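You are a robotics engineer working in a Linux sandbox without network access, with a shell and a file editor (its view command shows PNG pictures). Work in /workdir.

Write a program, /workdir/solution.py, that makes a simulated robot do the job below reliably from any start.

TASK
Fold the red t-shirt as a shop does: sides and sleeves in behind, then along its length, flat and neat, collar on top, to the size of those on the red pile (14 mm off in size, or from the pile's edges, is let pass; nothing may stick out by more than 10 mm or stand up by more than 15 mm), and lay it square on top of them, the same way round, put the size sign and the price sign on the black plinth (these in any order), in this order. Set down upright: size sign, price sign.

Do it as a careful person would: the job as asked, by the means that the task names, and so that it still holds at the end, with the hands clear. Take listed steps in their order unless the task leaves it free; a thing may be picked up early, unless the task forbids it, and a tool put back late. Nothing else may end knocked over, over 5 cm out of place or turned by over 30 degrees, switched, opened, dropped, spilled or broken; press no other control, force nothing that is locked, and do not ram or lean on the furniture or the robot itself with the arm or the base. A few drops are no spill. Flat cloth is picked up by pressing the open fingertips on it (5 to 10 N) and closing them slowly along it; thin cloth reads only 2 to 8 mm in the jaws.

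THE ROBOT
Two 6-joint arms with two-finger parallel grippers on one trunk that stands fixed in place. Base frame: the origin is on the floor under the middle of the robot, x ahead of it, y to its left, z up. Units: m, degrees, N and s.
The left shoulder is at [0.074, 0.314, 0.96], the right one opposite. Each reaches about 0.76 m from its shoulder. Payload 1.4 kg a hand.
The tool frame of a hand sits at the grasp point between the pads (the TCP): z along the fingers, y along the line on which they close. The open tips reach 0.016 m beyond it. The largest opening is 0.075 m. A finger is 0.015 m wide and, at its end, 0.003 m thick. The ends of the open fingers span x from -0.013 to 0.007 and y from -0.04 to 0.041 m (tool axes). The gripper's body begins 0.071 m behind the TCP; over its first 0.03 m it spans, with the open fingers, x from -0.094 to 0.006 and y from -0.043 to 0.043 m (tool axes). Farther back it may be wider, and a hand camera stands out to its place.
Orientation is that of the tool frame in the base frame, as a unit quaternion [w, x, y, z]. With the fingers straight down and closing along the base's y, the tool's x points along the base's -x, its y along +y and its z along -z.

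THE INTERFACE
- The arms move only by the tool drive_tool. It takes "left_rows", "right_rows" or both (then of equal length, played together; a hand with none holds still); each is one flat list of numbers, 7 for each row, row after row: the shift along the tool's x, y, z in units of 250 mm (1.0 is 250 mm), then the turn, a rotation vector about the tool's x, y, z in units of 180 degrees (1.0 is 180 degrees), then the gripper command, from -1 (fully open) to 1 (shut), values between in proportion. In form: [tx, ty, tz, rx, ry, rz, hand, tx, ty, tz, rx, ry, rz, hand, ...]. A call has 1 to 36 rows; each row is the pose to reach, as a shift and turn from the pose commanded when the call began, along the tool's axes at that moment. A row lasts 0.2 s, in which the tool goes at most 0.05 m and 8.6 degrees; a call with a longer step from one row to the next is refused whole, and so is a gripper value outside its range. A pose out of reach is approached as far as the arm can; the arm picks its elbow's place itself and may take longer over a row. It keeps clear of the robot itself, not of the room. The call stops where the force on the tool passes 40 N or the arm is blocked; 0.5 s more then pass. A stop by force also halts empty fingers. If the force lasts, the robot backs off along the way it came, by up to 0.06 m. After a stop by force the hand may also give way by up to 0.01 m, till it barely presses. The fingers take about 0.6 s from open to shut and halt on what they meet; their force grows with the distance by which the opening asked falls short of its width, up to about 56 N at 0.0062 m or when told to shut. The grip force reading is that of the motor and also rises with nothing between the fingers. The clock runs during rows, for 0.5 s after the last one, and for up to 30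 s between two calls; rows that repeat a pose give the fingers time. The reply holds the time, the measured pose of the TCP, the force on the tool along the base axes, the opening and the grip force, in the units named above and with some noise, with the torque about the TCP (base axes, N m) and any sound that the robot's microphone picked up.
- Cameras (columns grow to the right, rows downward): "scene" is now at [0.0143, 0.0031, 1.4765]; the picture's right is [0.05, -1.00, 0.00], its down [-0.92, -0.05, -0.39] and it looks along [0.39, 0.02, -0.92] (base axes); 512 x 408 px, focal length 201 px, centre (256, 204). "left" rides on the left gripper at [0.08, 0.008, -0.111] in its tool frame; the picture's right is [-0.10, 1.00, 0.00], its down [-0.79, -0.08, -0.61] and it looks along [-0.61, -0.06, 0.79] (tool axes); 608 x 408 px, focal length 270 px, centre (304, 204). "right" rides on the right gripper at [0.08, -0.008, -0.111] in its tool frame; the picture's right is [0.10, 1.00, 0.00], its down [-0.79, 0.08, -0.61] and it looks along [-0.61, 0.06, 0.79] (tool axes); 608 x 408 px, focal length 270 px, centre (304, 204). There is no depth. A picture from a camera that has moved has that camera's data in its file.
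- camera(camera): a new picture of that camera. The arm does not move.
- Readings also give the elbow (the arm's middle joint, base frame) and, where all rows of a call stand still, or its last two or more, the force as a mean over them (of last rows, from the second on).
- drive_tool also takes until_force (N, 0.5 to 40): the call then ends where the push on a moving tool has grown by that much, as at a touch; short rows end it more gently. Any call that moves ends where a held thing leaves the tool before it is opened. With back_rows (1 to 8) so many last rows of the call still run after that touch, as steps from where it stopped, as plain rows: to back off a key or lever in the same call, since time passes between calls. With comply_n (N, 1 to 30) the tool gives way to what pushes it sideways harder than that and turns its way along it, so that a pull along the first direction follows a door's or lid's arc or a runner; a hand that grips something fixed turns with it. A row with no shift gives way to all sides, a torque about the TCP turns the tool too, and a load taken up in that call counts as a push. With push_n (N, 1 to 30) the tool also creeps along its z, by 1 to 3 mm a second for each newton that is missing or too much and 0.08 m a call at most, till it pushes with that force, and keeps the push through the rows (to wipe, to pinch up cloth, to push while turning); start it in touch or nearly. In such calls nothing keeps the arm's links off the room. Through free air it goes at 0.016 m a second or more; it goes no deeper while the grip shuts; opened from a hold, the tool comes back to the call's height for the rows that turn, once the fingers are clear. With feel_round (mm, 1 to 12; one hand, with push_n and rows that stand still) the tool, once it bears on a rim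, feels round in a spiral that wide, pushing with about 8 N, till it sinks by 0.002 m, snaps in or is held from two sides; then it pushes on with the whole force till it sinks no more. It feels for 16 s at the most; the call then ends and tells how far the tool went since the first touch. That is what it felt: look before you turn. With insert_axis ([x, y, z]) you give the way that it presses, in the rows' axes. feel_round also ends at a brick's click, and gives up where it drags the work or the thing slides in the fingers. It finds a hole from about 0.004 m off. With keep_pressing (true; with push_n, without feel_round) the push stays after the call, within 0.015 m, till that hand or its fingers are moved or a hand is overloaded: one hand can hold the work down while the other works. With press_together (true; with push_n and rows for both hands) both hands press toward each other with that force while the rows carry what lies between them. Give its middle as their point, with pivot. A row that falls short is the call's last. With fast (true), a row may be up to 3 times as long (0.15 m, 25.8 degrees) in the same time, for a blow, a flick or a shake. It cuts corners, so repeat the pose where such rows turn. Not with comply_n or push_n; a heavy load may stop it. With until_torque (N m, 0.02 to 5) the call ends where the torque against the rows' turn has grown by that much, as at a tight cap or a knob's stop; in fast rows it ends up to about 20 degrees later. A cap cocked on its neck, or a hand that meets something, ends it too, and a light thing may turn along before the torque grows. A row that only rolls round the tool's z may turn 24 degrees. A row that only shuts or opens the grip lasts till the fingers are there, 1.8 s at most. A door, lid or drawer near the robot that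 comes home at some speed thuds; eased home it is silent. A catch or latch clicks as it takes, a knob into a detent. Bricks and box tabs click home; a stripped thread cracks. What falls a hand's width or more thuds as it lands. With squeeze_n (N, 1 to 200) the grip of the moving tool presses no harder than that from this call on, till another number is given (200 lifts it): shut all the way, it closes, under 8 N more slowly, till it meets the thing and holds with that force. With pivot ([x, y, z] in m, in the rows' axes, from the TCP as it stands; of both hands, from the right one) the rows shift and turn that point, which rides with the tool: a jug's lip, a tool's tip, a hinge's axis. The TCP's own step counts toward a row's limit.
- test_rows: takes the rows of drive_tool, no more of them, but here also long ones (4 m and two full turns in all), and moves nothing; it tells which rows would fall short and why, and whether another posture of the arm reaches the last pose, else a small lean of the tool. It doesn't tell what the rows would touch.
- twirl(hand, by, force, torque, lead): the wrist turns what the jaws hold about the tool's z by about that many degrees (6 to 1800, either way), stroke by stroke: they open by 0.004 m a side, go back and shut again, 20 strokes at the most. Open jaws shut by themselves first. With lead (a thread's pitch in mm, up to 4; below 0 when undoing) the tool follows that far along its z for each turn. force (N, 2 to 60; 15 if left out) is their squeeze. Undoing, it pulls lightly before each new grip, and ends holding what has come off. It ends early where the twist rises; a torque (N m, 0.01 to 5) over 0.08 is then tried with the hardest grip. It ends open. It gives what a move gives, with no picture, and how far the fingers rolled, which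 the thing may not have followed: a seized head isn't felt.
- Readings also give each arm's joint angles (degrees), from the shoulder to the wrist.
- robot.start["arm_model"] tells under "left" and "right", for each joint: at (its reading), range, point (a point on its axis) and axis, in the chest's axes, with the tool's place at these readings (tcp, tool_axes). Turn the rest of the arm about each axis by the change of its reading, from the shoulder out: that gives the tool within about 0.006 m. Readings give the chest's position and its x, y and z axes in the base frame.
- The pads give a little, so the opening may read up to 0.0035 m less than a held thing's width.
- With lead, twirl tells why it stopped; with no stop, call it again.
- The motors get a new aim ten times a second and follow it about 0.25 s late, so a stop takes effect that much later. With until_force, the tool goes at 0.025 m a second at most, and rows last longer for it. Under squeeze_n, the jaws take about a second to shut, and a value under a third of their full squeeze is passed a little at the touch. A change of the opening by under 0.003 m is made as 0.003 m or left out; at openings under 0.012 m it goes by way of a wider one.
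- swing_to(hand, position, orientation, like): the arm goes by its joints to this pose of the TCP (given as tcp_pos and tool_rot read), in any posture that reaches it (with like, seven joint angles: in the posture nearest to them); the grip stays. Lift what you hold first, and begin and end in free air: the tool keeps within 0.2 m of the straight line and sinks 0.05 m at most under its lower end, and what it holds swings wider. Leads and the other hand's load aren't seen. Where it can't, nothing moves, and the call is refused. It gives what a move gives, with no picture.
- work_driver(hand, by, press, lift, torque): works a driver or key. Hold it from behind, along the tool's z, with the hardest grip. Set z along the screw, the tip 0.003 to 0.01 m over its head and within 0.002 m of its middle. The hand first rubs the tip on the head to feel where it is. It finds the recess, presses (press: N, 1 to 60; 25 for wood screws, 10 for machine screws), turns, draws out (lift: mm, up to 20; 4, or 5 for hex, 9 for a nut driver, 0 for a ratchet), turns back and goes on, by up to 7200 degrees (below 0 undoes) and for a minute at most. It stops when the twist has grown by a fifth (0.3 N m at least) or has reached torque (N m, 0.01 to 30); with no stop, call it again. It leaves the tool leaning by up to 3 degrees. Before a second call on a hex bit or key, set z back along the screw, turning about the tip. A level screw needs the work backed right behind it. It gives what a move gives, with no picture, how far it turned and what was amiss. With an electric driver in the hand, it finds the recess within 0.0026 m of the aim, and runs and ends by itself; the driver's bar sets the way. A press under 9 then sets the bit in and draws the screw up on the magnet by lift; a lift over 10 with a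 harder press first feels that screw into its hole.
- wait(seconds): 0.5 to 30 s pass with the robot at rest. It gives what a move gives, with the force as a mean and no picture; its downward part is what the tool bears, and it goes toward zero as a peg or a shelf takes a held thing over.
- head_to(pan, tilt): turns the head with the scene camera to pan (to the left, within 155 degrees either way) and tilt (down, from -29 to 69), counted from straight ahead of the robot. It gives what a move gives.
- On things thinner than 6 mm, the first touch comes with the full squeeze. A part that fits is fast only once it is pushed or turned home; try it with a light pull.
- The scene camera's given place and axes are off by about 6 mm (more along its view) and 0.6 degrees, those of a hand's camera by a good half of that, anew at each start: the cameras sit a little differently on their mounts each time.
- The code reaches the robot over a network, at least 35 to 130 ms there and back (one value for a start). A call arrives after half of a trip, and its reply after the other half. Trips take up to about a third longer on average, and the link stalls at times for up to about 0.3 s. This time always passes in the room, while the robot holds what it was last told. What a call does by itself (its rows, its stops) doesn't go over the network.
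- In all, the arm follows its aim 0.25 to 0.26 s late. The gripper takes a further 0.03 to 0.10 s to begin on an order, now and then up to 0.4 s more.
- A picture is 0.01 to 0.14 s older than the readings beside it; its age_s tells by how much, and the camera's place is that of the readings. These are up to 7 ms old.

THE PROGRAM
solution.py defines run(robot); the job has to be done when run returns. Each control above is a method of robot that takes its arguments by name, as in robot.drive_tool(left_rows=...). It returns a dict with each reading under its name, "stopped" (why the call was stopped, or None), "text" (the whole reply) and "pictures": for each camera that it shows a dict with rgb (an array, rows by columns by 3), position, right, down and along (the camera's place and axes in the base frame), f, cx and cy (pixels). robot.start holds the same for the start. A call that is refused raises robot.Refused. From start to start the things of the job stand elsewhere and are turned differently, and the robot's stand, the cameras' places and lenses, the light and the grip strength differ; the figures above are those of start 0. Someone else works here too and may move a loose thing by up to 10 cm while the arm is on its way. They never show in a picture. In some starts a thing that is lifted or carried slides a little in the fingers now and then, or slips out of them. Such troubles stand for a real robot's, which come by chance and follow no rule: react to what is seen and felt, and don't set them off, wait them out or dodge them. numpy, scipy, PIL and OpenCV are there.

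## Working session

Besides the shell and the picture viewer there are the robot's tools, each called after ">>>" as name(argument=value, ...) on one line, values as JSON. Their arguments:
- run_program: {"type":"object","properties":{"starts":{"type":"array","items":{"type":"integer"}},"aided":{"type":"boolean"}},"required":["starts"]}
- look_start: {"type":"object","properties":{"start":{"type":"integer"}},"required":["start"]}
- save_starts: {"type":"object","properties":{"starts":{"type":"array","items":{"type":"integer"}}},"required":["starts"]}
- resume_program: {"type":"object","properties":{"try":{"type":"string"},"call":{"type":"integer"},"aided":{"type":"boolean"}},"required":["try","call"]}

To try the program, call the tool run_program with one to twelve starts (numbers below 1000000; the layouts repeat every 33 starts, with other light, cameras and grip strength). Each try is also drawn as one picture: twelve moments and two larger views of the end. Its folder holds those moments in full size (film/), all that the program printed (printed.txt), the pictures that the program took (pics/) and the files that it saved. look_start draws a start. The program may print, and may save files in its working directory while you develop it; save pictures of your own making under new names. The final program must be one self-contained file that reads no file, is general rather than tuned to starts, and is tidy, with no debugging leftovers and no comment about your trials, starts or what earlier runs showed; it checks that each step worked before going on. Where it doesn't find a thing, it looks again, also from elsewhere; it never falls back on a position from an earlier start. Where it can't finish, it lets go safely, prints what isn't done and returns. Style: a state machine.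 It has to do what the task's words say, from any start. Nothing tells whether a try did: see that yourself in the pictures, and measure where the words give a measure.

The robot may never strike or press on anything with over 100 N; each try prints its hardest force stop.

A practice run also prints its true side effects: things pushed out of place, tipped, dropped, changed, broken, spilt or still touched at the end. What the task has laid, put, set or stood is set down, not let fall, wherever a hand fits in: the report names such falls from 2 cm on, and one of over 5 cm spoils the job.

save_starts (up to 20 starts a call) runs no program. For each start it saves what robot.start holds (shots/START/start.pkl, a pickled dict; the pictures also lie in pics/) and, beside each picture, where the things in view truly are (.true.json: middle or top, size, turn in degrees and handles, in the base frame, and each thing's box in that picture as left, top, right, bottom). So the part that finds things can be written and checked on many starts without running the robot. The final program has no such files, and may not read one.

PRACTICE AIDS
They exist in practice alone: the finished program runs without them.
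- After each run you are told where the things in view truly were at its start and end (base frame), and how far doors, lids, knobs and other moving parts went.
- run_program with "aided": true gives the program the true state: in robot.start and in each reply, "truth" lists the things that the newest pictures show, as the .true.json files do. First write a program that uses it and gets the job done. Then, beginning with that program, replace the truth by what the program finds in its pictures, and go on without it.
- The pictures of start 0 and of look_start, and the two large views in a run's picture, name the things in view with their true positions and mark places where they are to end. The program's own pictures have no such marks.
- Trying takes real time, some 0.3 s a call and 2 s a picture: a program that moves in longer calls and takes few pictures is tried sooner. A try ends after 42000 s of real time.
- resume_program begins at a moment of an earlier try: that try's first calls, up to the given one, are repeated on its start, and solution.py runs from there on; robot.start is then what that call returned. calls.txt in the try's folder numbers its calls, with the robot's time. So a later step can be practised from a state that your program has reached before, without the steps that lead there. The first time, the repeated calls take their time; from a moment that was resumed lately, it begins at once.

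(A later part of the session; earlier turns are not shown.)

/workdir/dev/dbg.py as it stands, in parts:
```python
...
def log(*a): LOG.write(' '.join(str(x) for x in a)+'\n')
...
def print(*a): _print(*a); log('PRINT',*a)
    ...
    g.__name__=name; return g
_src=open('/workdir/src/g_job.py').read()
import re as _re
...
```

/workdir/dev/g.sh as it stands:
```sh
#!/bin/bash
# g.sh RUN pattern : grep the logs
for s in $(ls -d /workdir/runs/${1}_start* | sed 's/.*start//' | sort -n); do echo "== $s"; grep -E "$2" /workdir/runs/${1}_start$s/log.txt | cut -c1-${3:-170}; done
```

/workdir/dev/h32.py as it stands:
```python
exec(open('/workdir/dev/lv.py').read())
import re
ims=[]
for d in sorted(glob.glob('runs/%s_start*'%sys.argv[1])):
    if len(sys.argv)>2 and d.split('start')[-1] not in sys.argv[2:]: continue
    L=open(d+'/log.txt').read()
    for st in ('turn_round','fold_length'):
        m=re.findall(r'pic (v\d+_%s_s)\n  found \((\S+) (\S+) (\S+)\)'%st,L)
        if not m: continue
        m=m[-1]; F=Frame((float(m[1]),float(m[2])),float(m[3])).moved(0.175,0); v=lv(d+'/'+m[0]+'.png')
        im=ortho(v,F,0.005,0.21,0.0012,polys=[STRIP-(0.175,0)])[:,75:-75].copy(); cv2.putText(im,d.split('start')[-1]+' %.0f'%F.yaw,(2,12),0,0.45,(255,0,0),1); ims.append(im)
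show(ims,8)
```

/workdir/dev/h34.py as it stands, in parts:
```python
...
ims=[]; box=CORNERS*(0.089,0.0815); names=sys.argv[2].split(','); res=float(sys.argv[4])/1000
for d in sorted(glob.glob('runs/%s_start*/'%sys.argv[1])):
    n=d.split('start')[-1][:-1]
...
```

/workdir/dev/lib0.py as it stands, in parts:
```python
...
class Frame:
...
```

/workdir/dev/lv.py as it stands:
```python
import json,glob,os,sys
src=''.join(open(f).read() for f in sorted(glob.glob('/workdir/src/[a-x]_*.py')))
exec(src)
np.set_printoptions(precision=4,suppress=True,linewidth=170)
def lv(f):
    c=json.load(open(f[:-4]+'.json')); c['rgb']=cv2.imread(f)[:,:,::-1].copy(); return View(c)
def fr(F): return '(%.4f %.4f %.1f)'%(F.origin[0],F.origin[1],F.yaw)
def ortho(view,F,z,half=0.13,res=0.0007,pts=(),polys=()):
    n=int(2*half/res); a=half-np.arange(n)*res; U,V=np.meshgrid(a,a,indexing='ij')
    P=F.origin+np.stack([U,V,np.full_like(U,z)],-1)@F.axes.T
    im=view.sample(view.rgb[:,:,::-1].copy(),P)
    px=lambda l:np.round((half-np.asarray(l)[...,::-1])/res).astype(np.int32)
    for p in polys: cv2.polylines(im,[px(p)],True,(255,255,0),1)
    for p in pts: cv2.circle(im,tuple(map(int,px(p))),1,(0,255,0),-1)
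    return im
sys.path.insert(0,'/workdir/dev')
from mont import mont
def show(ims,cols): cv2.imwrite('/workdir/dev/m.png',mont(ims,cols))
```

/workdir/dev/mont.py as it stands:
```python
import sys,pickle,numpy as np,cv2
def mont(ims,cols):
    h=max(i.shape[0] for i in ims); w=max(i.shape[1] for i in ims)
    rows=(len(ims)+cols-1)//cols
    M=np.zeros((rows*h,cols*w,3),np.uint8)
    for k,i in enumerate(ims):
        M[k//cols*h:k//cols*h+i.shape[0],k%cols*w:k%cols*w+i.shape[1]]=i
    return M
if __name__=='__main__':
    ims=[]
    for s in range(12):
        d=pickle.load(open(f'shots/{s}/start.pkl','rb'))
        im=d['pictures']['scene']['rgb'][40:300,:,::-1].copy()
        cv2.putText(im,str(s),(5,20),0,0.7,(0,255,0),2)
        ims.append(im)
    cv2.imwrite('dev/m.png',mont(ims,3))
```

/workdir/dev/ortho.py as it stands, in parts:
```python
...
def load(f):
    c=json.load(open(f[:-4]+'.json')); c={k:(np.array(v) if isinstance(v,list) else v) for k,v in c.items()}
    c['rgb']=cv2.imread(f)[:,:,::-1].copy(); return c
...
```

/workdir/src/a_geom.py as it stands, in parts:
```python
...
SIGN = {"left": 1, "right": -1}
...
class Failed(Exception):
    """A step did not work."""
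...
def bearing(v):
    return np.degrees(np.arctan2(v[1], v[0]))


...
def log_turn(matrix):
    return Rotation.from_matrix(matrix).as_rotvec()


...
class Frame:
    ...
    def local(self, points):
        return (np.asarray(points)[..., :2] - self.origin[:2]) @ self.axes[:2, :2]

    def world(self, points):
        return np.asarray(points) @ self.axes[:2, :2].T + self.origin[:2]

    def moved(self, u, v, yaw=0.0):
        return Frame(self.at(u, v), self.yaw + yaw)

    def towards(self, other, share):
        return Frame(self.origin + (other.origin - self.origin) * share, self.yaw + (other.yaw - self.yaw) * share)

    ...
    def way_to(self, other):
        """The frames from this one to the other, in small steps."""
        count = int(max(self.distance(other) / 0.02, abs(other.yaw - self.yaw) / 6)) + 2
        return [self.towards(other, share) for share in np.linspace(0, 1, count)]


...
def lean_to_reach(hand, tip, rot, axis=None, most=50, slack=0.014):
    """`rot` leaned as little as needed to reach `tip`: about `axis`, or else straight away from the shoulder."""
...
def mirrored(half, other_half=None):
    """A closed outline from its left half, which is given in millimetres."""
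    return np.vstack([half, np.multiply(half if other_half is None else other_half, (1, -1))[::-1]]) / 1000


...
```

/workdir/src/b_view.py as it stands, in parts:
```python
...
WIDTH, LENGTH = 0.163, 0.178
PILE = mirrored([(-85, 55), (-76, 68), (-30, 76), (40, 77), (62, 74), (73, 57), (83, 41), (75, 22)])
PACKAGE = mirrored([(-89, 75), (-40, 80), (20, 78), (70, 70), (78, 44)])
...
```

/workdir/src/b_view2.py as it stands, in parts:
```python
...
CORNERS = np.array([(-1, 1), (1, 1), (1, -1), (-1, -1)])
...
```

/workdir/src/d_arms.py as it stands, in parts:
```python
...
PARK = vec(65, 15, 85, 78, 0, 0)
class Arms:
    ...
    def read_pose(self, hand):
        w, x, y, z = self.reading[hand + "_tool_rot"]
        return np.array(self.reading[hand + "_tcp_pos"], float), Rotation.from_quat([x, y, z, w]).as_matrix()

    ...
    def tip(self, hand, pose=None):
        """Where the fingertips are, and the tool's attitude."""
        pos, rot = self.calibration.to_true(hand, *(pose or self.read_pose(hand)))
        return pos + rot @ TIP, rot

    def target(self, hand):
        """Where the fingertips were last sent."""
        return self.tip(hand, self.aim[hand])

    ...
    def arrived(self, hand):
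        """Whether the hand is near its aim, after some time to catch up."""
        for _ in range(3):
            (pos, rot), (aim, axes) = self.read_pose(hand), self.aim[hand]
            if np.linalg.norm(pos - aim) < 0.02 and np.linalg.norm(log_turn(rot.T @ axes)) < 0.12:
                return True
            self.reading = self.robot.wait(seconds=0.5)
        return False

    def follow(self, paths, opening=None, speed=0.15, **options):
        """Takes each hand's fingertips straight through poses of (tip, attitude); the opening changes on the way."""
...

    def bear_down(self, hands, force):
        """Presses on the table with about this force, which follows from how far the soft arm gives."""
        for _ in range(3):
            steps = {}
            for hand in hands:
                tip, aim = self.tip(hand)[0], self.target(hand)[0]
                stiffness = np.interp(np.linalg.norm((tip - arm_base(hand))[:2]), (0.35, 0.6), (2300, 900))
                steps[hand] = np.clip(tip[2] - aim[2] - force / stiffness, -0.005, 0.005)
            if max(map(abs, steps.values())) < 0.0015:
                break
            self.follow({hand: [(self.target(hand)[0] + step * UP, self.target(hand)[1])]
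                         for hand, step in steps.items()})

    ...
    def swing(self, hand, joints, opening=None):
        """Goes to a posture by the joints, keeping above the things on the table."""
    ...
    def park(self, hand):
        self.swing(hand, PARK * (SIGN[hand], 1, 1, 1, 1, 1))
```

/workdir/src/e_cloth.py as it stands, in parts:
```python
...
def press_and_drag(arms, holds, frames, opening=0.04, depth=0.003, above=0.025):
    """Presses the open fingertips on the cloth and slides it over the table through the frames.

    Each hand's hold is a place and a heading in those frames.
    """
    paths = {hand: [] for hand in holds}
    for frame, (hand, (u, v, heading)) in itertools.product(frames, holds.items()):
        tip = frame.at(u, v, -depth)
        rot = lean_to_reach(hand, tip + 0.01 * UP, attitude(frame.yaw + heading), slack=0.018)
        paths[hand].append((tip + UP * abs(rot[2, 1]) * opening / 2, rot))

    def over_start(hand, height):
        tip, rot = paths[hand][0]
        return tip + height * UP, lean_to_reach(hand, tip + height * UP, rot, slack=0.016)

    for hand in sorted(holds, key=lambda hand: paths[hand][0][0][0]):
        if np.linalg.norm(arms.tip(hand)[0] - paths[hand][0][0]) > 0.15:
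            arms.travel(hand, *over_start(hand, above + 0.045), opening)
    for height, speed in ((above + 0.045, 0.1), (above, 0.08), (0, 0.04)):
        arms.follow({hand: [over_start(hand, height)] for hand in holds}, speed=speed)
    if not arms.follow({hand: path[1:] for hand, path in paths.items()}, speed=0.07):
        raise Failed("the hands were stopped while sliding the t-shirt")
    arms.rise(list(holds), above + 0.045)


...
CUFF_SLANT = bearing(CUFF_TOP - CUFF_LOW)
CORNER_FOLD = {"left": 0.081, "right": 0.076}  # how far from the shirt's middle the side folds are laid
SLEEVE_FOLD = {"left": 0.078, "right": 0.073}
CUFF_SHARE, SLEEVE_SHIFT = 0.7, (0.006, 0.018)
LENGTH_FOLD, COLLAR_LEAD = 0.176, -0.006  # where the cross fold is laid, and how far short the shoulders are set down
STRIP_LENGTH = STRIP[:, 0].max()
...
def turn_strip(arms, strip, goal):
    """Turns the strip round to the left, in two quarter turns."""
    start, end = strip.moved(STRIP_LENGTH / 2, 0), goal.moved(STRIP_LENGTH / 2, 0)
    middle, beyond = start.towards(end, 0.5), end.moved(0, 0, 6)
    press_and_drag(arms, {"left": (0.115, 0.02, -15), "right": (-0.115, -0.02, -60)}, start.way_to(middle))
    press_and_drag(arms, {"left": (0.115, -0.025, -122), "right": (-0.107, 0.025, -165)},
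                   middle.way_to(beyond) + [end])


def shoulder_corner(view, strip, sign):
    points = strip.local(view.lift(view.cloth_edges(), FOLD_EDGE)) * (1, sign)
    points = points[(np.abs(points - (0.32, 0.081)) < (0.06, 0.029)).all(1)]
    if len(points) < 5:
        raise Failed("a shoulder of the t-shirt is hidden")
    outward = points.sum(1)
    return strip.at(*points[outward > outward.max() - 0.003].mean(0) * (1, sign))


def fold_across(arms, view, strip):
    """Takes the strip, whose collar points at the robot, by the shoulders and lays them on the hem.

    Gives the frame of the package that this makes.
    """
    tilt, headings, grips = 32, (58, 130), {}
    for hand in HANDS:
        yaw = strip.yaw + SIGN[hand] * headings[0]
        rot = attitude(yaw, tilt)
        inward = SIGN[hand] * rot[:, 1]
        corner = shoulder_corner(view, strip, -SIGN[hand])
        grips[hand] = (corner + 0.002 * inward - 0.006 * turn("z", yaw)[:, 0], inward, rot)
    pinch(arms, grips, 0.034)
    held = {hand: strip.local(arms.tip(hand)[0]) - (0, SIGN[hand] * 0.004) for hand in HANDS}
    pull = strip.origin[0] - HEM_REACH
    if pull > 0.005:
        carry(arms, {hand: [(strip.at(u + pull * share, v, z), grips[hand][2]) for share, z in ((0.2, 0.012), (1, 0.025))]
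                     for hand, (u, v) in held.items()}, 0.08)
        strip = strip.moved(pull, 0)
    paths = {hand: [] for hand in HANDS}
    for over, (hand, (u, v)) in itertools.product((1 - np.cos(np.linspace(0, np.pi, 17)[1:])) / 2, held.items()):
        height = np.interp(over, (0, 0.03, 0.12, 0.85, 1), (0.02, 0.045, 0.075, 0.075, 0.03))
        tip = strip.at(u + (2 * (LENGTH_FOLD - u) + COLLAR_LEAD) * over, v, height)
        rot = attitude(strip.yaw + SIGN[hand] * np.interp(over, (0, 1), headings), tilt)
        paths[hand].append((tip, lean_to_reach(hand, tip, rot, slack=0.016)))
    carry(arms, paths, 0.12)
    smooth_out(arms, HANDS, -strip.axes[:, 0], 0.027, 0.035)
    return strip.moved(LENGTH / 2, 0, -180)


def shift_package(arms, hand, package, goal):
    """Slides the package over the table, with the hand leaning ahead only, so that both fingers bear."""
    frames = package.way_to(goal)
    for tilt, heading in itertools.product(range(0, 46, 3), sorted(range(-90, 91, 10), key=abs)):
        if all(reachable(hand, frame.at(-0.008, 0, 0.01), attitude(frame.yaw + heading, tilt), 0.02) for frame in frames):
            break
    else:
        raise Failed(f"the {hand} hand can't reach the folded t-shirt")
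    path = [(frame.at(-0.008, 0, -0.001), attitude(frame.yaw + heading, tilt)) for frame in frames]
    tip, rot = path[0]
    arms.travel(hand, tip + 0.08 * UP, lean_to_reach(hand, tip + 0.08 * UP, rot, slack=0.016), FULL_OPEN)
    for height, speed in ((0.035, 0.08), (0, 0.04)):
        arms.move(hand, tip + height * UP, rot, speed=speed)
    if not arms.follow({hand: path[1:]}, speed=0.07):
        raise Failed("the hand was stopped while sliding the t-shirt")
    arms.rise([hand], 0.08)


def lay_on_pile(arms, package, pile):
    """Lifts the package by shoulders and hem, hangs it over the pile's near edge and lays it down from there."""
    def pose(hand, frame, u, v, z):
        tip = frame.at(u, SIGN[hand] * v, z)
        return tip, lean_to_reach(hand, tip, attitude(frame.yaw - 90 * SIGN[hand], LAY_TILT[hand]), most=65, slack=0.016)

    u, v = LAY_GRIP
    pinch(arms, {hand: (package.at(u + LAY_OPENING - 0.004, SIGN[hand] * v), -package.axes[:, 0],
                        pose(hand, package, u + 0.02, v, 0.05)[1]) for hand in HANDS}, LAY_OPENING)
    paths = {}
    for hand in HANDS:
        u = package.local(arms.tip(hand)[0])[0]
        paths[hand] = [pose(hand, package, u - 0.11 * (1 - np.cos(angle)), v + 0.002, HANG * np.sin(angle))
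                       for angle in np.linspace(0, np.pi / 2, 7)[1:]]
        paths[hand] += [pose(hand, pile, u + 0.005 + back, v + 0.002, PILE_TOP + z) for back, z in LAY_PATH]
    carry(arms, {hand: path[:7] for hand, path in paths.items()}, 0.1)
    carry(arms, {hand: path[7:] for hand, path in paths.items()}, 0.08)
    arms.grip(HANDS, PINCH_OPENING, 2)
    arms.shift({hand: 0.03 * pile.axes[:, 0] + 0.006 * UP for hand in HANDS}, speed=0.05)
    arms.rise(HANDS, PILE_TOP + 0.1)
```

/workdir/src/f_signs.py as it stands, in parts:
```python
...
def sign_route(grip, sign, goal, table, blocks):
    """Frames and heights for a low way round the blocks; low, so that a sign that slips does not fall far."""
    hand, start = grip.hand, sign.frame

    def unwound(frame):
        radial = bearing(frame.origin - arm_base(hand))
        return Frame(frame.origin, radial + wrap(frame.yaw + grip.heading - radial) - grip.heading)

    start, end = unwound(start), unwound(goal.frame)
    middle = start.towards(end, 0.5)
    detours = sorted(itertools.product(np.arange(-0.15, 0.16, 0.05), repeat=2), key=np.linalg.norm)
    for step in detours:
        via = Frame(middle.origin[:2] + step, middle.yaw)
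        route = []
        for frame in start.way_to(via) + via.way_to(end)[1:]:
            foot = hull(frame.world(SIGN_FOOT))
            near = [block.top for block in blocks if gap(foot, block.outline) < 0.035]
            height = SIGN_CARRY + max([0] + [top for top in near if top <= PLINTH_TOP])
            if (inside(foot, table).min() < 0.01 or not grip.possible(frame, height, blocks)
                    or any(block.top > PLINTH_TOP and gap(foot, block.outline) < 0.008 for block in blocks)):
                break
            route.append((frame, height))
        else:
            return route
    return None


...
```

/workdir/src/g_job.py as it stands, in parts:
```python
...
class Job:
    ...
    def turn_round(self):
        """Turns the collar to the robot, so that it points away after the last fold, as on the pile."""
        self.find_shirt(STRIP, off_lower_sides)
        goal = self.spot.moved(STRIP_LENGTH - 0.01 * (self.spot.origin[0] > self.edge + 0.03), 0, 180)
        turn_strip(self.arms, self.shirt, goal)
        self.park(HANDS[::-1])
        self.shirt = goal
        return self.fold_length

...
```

View /workdir/dev/m.png

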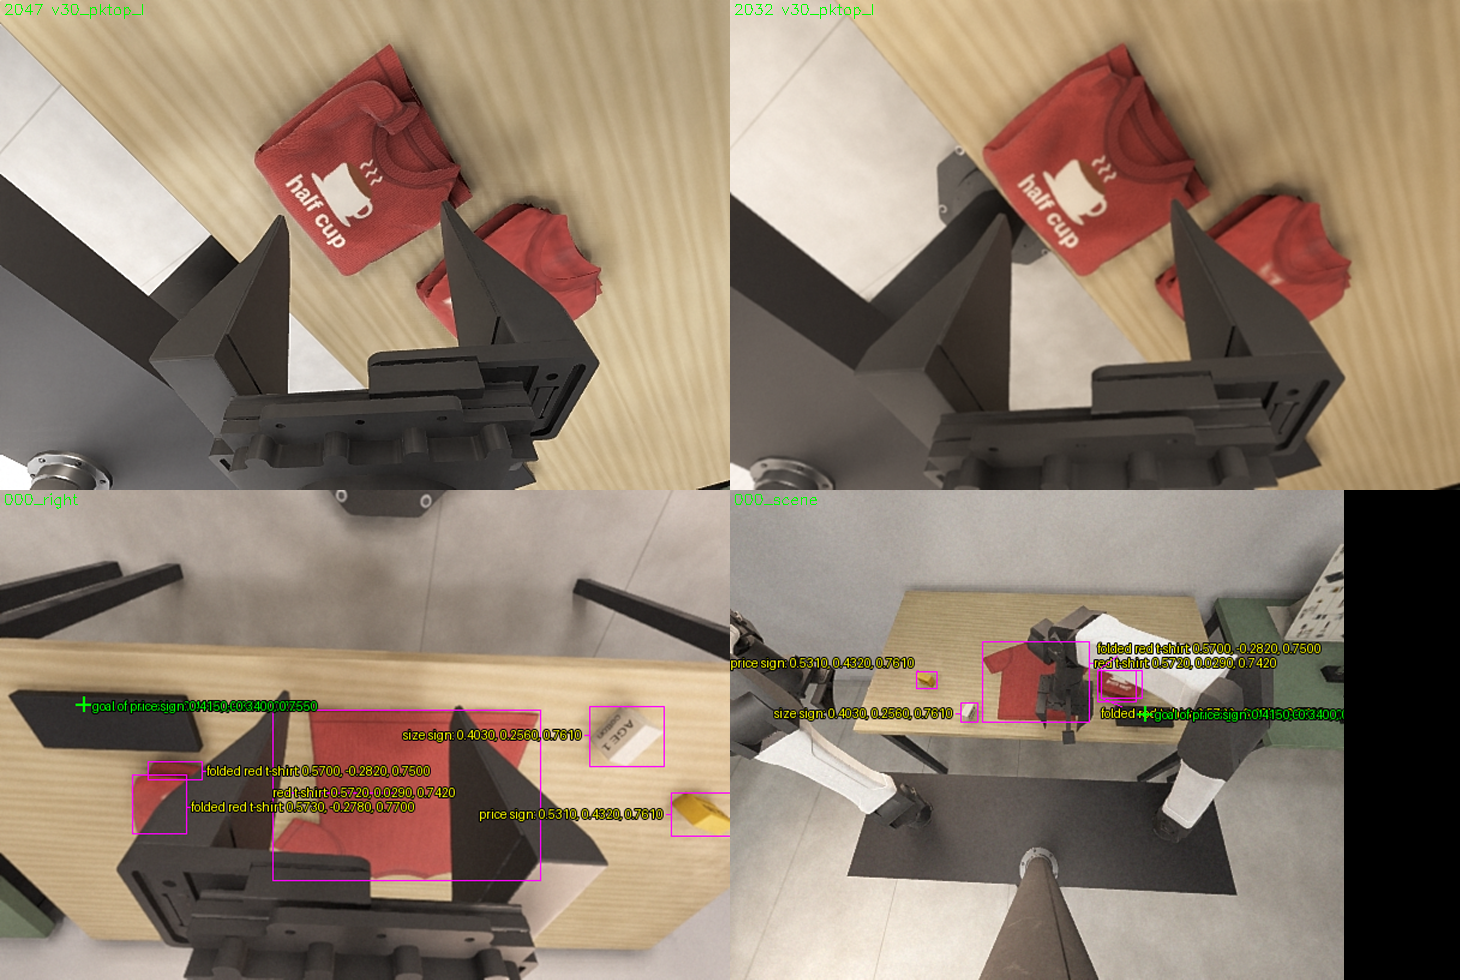

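```bash
cd /workdir; cat > dev/h35.py <<'E'
exec(open('/workdir/dev/lv.py').read())
import re
def true_to_cal(d):
    L=open(d+'/log.txt').read()
    m=re.search(r'TRUE survey shirt .* own (\[\[.*\]\]) neck (\[.*\])',L); c=np.array(eval(m[1])); n=np.array(eval(m[2])); h=c.mean(0); T=Frame(h,bearing(n-h))
    j=[s for s in json.load(open(d+'/states.json')) if s['state']=='clear_room'][0]['job']; S=Frame(j['shirt']['F'][:2],j['shirt']['F'][2])
    return (lambda p,yaw=0: Frame(S.world(T.local(np.array(p))),yaw-T.yaw+S.yaw)),L,j
if __name__=='__main__':
  R=[]
  for d in sorted(glob.glob('runs/046_start*')+glob.glob('runs/049_start*')):
    try: f,L,j=true_to_cal(d)
    except Exception as e: continue
    P=Frame(j['pile']['F'][:2],j['pile']['F'][2]); out=[]
    for k in 'TB':
        m=re.search(r'TRUE \w+ %s (\[.*\]) (\S+)'%k,L)
        if m: F=f(eval(m[1]),float(m[2])+90); out+=[*(P.local(F.origin)*1000),F.yaw-P.yaw]
    if len(out)==6: print(d[5:],fr(P),np.round(out,1)); R.append(out)
  print(np.mean(R,0),np.std(R,0))
E
python3 dev/h35.py
```

```text
046_start2013 (0.5658 -0.2757 -13.9) [ 14.5 -70.4  12.6   1.4 -37.5   3.6]
046_start2017 (0.5704 -0.2705 9.3) [ 15.7 -21.1   9.9   9.3   5.1   0.9]
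046_start2021 (0.5515 -0.5273 -19.0) [  3.3 -28.    3.5  -1.7  -9.6  -3.5]
046_start2024 (0.5672 -0.2774 3.7) [  7.3 -18.2   4.2   3.8   3.1  -1.8]
046_start2026 (0.6289 -0.3899 3.6) [  7.6 -34.4   4.9   1.8  -3.9  -1.1]
046_start2032 (0.5494 -0.4650 33.9) [  4.1 -16.6   0.9  -2.2   4.5  -3.1]
046_start2036 (0.4452 -0.4731 -28.1) [ 7.  -2.4  0.6  3.8 -0.7 -2.4]
046_start2039 (0.4400 -0.4624 -32.6) [  5.8 -22.7   3.7  -1.4  -5.9  -0.3]
049_start2013 (0.5645 -0.2768 -14.4) [ 2.7 -4.5 -1.1  0.8 -9.1 -4.1]
049_start2020 (0.5725 -0.3675 -11.0) [ 6.2 -1.1  0.   4.  -5.6 -2. ]
049_start2026 (0.6286 -0.3899 3.9) [ 3.2 -3.4 -0.5  1.6  1.8 -3.5]
049_start2029 (0.5906 -0.4095 -35.6) [ 2.3 -9.5  1.5 -3.3 -4.9 -1.5]
049_start2032 (0.5492 -0.4645 34.1) [ 3.6  0.5 -0.2 -2.2  4.5 -3.2]
049_start2033 (0.6659 -0.4558 -0.8) [ 3.8 -5.6 -0.8  0.8 -4.6 -3.8]
049_start2045 (0.5023 -0.2366 12.0) [-1.6  0.  -0.2 -2.7  8.5 -3.2]
049_start2047 (0.4815 -0.4260 -3.6) [ 5.6  0.2 -0.3  1.7 -1.1 -3.3]
049_start2048 (0.5161 -0.3361 -6.9) [ 3.8 -1.4 -0.4  1.2 -4.8 -2.4]
049_start2051 (0.5746 -0.2995 -0.2) [ 7.  -1.9  0.4  4.   0.1 -2.6]
049_start2056 (0.5710 -0.3953 -21.6) [ 6.4  1.6  0.7  4.  -0.4 -2.3]
[  5.7077 -12.5683   2.0657   1.2969  -3.1928  -2.0922] [ 3.8992 17.2577  3.6195  3.0647  9.4386  1.8141]
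```

```bash
cd /workdir; dev/g.sh 049 'PROF fold_length' 130 | paste - - | cut -c1-150; cat > dev/h36.py <<'E'
exec(open('/workdir/dev/lv.py').read())
import re
ims=[]; box=CORNERS*(0.089,0.0815)
for d in sorted(glob.glob('runs/%s_start*/'%sys.argv[1])):
    n=d.split('start')[-1][:-1]; L=open(d+'log.txt').read()
    for m in re.findall(r'pic (v\d+_line_up_s)\n  package \((\S+) (\S+) (\S+)\)',L)[:1]:
        F=Frame((float(m[1]),float(m[2])),float(m[3])); im=ortho(lv(d+m[0]+'.png'),F,0.012,res=0.001,polys=[box]); cv2.putText(im,n,(2,12),0,0.45,(255,0,0),1); ims.append(im)
show(ims,6)
E
python3 dev/h36.py 049; cp dev/m.png dev/m2.png; python3 dev/h32.py 049
```

```text
== 2013	  PROF fold_length    L   57   71   76   77   77   77   77 | R   80   80   78   78   76   78   76 | W  137  151  155  154  154  15
== 2020	  PROF fold_length    L   65   72   80   79   76   72   69 | R   72   75   77   77   76   74   77 | W  137  146  157  157  152  14
== 2026	  PROF fold_length    L   67   71   74   76   76   78   77 | R   74   78   78   76   75   77   77 | W  141  149  152  152  151  15
== 2029	  PROF fold_length    L  nan   48   58   65   71   76   77 | R   81   83   81   77   71   67   63 | W  nan  131  139  141  143  14
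== 2032	  PROF fold_length    L   67   73   74   76   78   78   78 | R   68   72   76   77   76   78   78 | W  135  145  151  152  154  15
== 2033	  PROF fold_length    L   52   64   72   76   76   76   75 | R   80   82   79   76   74   74   75 | W  132  146  151  152  150  15
== 2039	== 2045
  PROF fold_length    L   59   67   72   74   75   77   77 | R   79   81   79   74   70   67   63 | W  138  148  151  148  145  14	== 2047
  PROF fold_length    L   64   71   75   77   78   78   78 | R   81   81   79   78   76   77   78 | W  146  152  154  154  154  15	== 2048
  PROF fold_length    L   61   72   76   77   78   77   76 | R   80   81   80   79   77   77   77 | W  141  153  156  156  155  15	== 2051
  PROF fold_length    L   70   75   75   77   77   76   74 | R   72   78   78   77   76   76   76 | W  142  153  153  154  152  15	== 2056
  PROF fold_length    L   71   75   78   77   78   77   76 | R   75   78   79   77   77   78   77 | W  145  153  157  154  155  15	
```

View /workdir/dev/m.png

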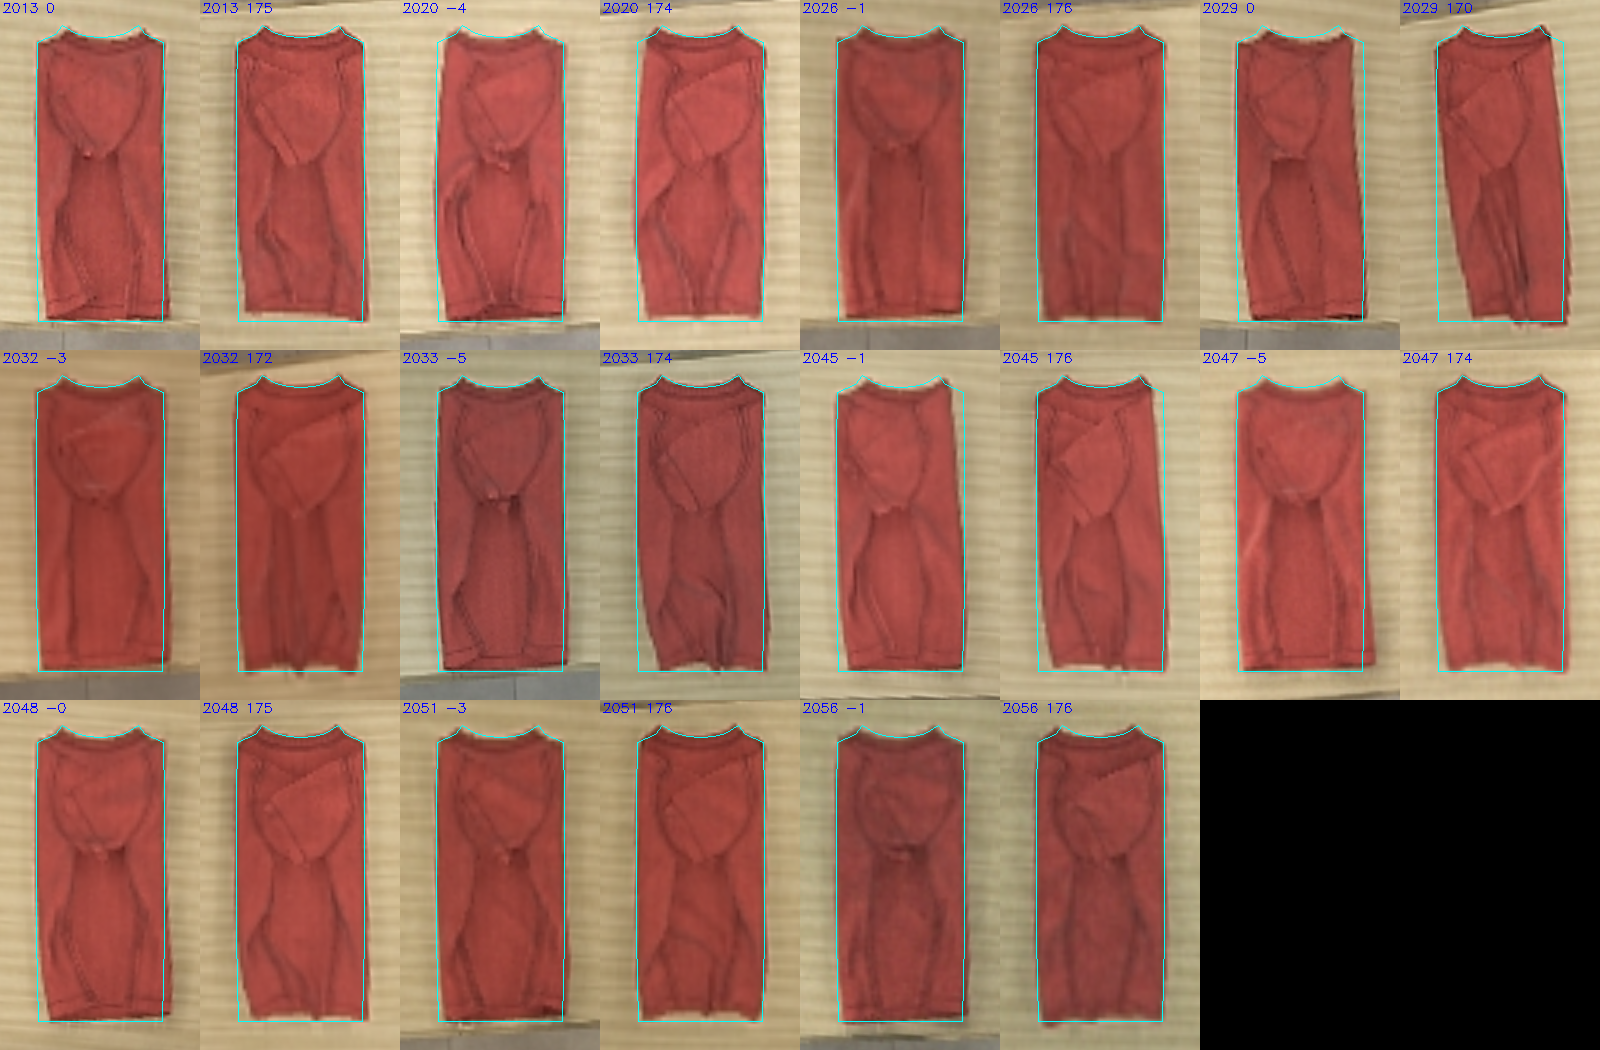

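View /workdir/dev/m2.png

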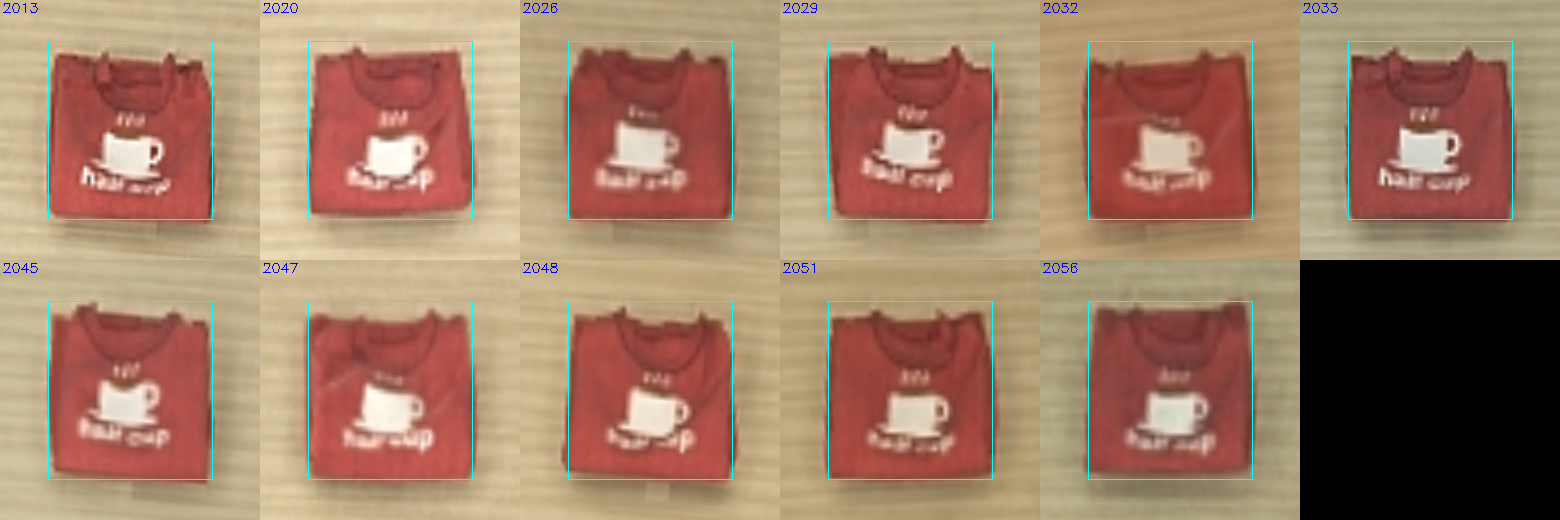

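```bash
cd /workdir; for r in 046 049; do for d in runs/${r}_start*; do echo -n "${d#runs/} "; grep -E 'TRUE \w+ shirt' $d/log.txt | awk '{for(i=1;i<=NF;i++) if($i=="top") t=$(i+1); if($2!=p && $2 ~ /side|turn_r|length|line|stack/) printf "%s %.0f  ", substr($2,1,7), (t-0.74)*1000; p=$2}'; echo; done; done
```

```text
046_start2013 fold_si 24  fold_si 26  turn_ro 26  fold_le 39  line_up 39  stack 78  
046_start2017 fold_si 23  fold_si 28  turn_ro 24  fold_le 37  line_up 37  stack 78  
046_start2021 fold_si 25  fold_si 24  turn_ro 24  fold_le 37  line_up 34  stack 79  
046_start2024 fold_si 24  fold_si 27  turn_ro 26  fold_le 35  line_up 33  stack 75  
046_start2025 fold_si 30  fold_si 29  turn_ro 28  fold_le 44  line_up 44  
046_start2026 fold_si 24  fold_si 25  turn_ro 24  fold_le 36  line_up 32  stack 74  
046_start2031 fold_si 26  fold_si 28  turn_ro 27  fold_le 38  line_up 38  
046_start2032 fold_si 26  fold_si 26  turn_ro 25  fold_le 42  line_up 41  stack 83  
046_start2036 fold_si 23  fold_si 27  turn_ro 26  fold_le 41  line_up 33  stack 73  
046_start2039 fold_si 23  fold_si 28  turn_ro 25  fold_le 41  line_up 37  stack 78  
046_start2040 fold_si 33  fold_si 33  turn_ro 30  fold_le 36  line_up 36  
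046_start2045 fold_si 22  fold_si 24  turn_ro 24  fold_le 42  line_up 42  
049_start2013 fold_si 26  fold_si 28  turn_ro 27  fold_le 37  line_up 37  
049_start2020 fold_si 24  fold_si 27  turn_ro 27  fold_le 38  line_up 38  
049_start2026 fold_si 25  fold_si 26  turn_ro 25  fold_le 33  line_up 34  
049_start2029 fold_si 25  fold_si 28  turn_ro 28  fold_le 39  line_up 36  
049_start2032 fold_si 24  fold_si 30  turn_ro 29  fold_le 43  line_up 40  stack 76  
049_start2033 fold_si 27  fold_si 26  turn_ro 25  fold_le 34  line_up 34  
049_start2039 
049_start2045 fold_si 27  fold_si 26  turn_ro 25  fold_le 34  line_up 35  
049_start2047 fold_si 23  fold_si 26  turn_ro 25  fold_le 41  line_up 38  stack 79  
049_start2048 fold_si 26  fold_si 26  turn_ro 25  fold_le 39  line_up 40  
049_start2051 fold_si 29  fold_si 28  turn_ro 27  fold_le 40  line_up 41  
049_start2056 fold_si 26  fold_si 26  turn_ro 25  fold_le 35  line_up 34  
```

```bash
cd /workdir; python3 - <<'E'
p='src/d_arms.py'; s=open(p).read()
s=s.replace('''            if np.linalg.norm(pos - aim) < 0.02 and np.linalg.norm(log_turn(rot.T @ axes)) < 0.12:''','''            if np.linalg.norm(pos - aim) < 0.045 and np.linalg.norm(log_turn(rot.T @ axes)) < 0.25:''')
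s=s.replace('''    def bear_down(self''','''    def catch_up(self, hands):
        """Brings fingertips that trail on the table to their aim: goes beyond it by as much, and back."""
        paths = {}
        for hand in hands:
            aim, rot = self.target(hand)
            beyond = aim + np.clip(aim - self.tip(hand)[0], -0.025, 0.025) * (1, 1, 0)
            paths[hand] = [(beyond, lean_to_reach(hand, beyond, rot, slack=0.008))] * 3 + [(aim, rot)]
        return self.follow(paths, speed=0.07)

    def bear_down(self''')
s=s.replace('''        self.swing(hand, PARK * (SIGN[hand], 1, 1, 1, 1, 1))
''','''        """Takes the hand aside. There it hangs free, so it shows whether the robot has the same aim as the program."""
        for _ in range(3):
            self.swing(hand, PARK * (SIGN[hand], 1, 1, 1, 1, 1))
            if np.linalg.norm(self.read_pose(hand)[0] - self.aim[hand][0]) < 0.008:
                break
            self.aim[hand] = self.read_pose(hand)
''')
open(p,'w').write(s)

p='src/e_cloth.py'; s=open(p).read()
s=s.replace('''    if not arms.follow({hand: path[1:] for hand, path in paths.items()}, speed=0.07):
''','''    if not (arms.follow({hand: path[1:] for hand, path in paths.items()}, speed=0.07) and arms.catch_up(holds)):
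''')
s=s.replace('''    if not arms.follow({hand: path[1:]}, speed=0.07):
        raise Failed("the hand was stopped while sliding''','''    if not (arms.follow({hand: path[1:]}, speed=0.07) and arms.catch_up([hand])):
        raise Failed("the hand was stopped while sliding''')
a=s.index("    middle, beyond = start.towards"); b=s.index("def shoulder_corner")
s=s[:a]+'''    middle = start.towards(end, 0.5)
    press_and_drag(arms, {"left": (0.115, 0.02, -15), "right": (-0.115, -0.045, -60)}, start.way_to(middle))
    press_and_drag(arms, {"left": (0.115, 0, -122), "right": (-0.11, -0.04, -165)}, middle.way_to(end))


'''+s[b:]
s=s.replace("LENGTH_FOLD, COLLAR_LEAD = 0.176, -0.006  # where the cross fold is laid, and how far short the shoulders are set down","LENGTH_FOLD = 0.167  # how far from the hem the cross fold is laid")
s=s.replace("(2 * (LENGTH_FOLD - u) + COLLAR_LEAD) * over","2 * (LENGTH_FOLD - u) * over")
s=s.replace('CORNER_FOLD = {"left": 0.081, "right": 0.076}','CORNER_FOLD = {"left": 0.078, "right": 0.072}')
s=s.replace("pose(hand, pile, u + 0.005 + back","pose(hand, pile, u + 0.008 + back")
open(p,'w').write(s)

p='src/b_view.py'; s=open(p).read()
s=s.replace("PILE = mirrored([(-85, 55), (-76, 68), (-30, 76), (40, 77), (62, 74), (73, 57), (83, 41), (75, 22)])","PILE = mirrored([(-90, 55), (-81, 68), (-35, 76), (35, 77), (57, 74), (68, 57), (78, 41), (70, 22)])")
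open(p,'w').write(s)
p='src/g_job.py'; s=open(p).read()
s=s.replace("goal = self.spot.moved(STRIP_LENGTH - 0.01 * (self.spot.origin[0] > self.edge + 0.03), 0, 180)","middle = self.spot.moved(STRIP_LENGTH / 2 - 0.01 * (self.spot.origin[0] > self.edge + 0.03), 0, 174)\n        goal = middle.moved(-STRIP_LENGTH / 2, 0)")
open(p,'w').write(s)
E
grep -h -A3 'PUSH' runs/049_start2047/log.txt | head -0; awk '/PUSH/{n++} n==1||n==4{print}' runs/049_start2047/log.txt | grep -v TRUE | cut -c1-150
```

```text
  PUSH right open 75 z [ 0.08  0.12 -0.99] (0.4815 -0.4260 -3.7) -> (0.4809 -0.2728 0.1) goal (0.4700 -0.1200 4.0) offset 5
  #175 t=346.7 r n=11 tip=[ 481.7 -531.3   69. ] d=[2. 1. 1.] z=[ 0.07  0.12 -0.99] F=[-10.1, 6.4, 0.5] w=75.0 gf=0.1 wall=1592   
  #176 t=348.1 r n=4 tip=[ 479.5 -532.6   12.8] d=[-0.  0.  2.] z=[ 0.07  0.11 -0.99] F=[-3.7, 2.7, 0.6] w=75.0 gf=0.0 wall=1594   
  #177 t=348.9 r n=1 tip=[ 479.6 -532.8    7.9] d=[-0. -0.  2.] z=[ 0.07  0.11 -0.99] F=[0.3, 1.6, 1.4] w=75.0 gf=0.1 wall=1595   
  #178 t=353.5 r n=20 tip=[ 485.9 -359.8    4.4] d=[-0. -2. -1.] z=[ 0.07  0.12 -0.99] F=[3.1, -0.9, -1.8] w=75.0 gf=0.1 wall=1609   
  #179 t=355.3 r n=6 tip=[ 486.  -380.2   65.1] d=[-0. -1. -3.] z=[ 0.07  0.12 -0.99] F=[-0.2, -0.1, -2.1] w=75.0 gf=0.1 wall=1612   
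  #180 t=358.3 r n=12 tip=[ 184.8 -575.5  234.1] d=[ 1. -2.  0.] z=[ 0.02 -0.03 -1.  ] F=[2.3, -5.4, 1.8] w=75.0 gf=0.1 wall=1616   
STATE fetch_pile call 180 t 358.3 shirt (0.4147 0.0648 -0.4) pile (0.4809 -0.2728 0.1)
  pic v27_fetch_pile_s
  PUSH right open 72 z [ 0.18 -0.19 -0.96] (0.4690 -0.1336 11.3) -> (0.4850 -0.2794 3.7) goal (0.4815 -0.4260 -3.9) offset 6
  #216 t=461.8 r n=28 tip=[453.3 -27.2  70.9] d=[-1.  1.  1.] z=[ 0.18 -0.19 -0.96] F=[-2.9, -2.4, 0.2] w=72.0 gf=0.0 wall=1883   
  #217 t=463.2 r n=4 tip=[454.5 -26.   13.6] d=[-0.  2.  1.] z=[ 0.18 -0.19 -0.96] F=[-0.1, 0.0, 1.0] w=72.0 gf=0.0 wall=1885   
  #218 t=464.0 r n=1 tip=[453.3 -29.    8.9] d=[-1.  1. -0.] z=[ 0.18 -0.2  -0.96] F=[4.5, 6.1, 1.0] w=72.0 gf=0.0 wall=1886   
  #219 t=468.6 r n=20 tip=[ 493.9 -187.3   13.9] d=[7. 7. 3.] z=[ 0.18 -0.19 -0.96] F=[0.6, 5.1, 4.5] w=72.0 gf=0.8 wall=1933   
  #220 t=470.4 r n=6 tip=[ 484.9 -174.7   69.6] d=[ 0. -2. -0.] z=[ 0.15 -0.22 -0.96] F=[3.6, 1.7, -4.0] w=72.0 gf=0.0 wall=1945   
  #221 t=476.6 r n=27 tip=[ 184.3 -575.   233.8] d=[ 0. -1.  0.] z=[ 0.01 -0.04 -1.  ] F=[0.8, -4.8, 2.4] w=72.0 gf=0.0 wall=1955   
STATE return_pile call 221 t 476.6 shirt (0.4146 0.0647 -0.6) pile (0.4850 -0.2794 3.7)
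  pic v34_return_pile_s
```

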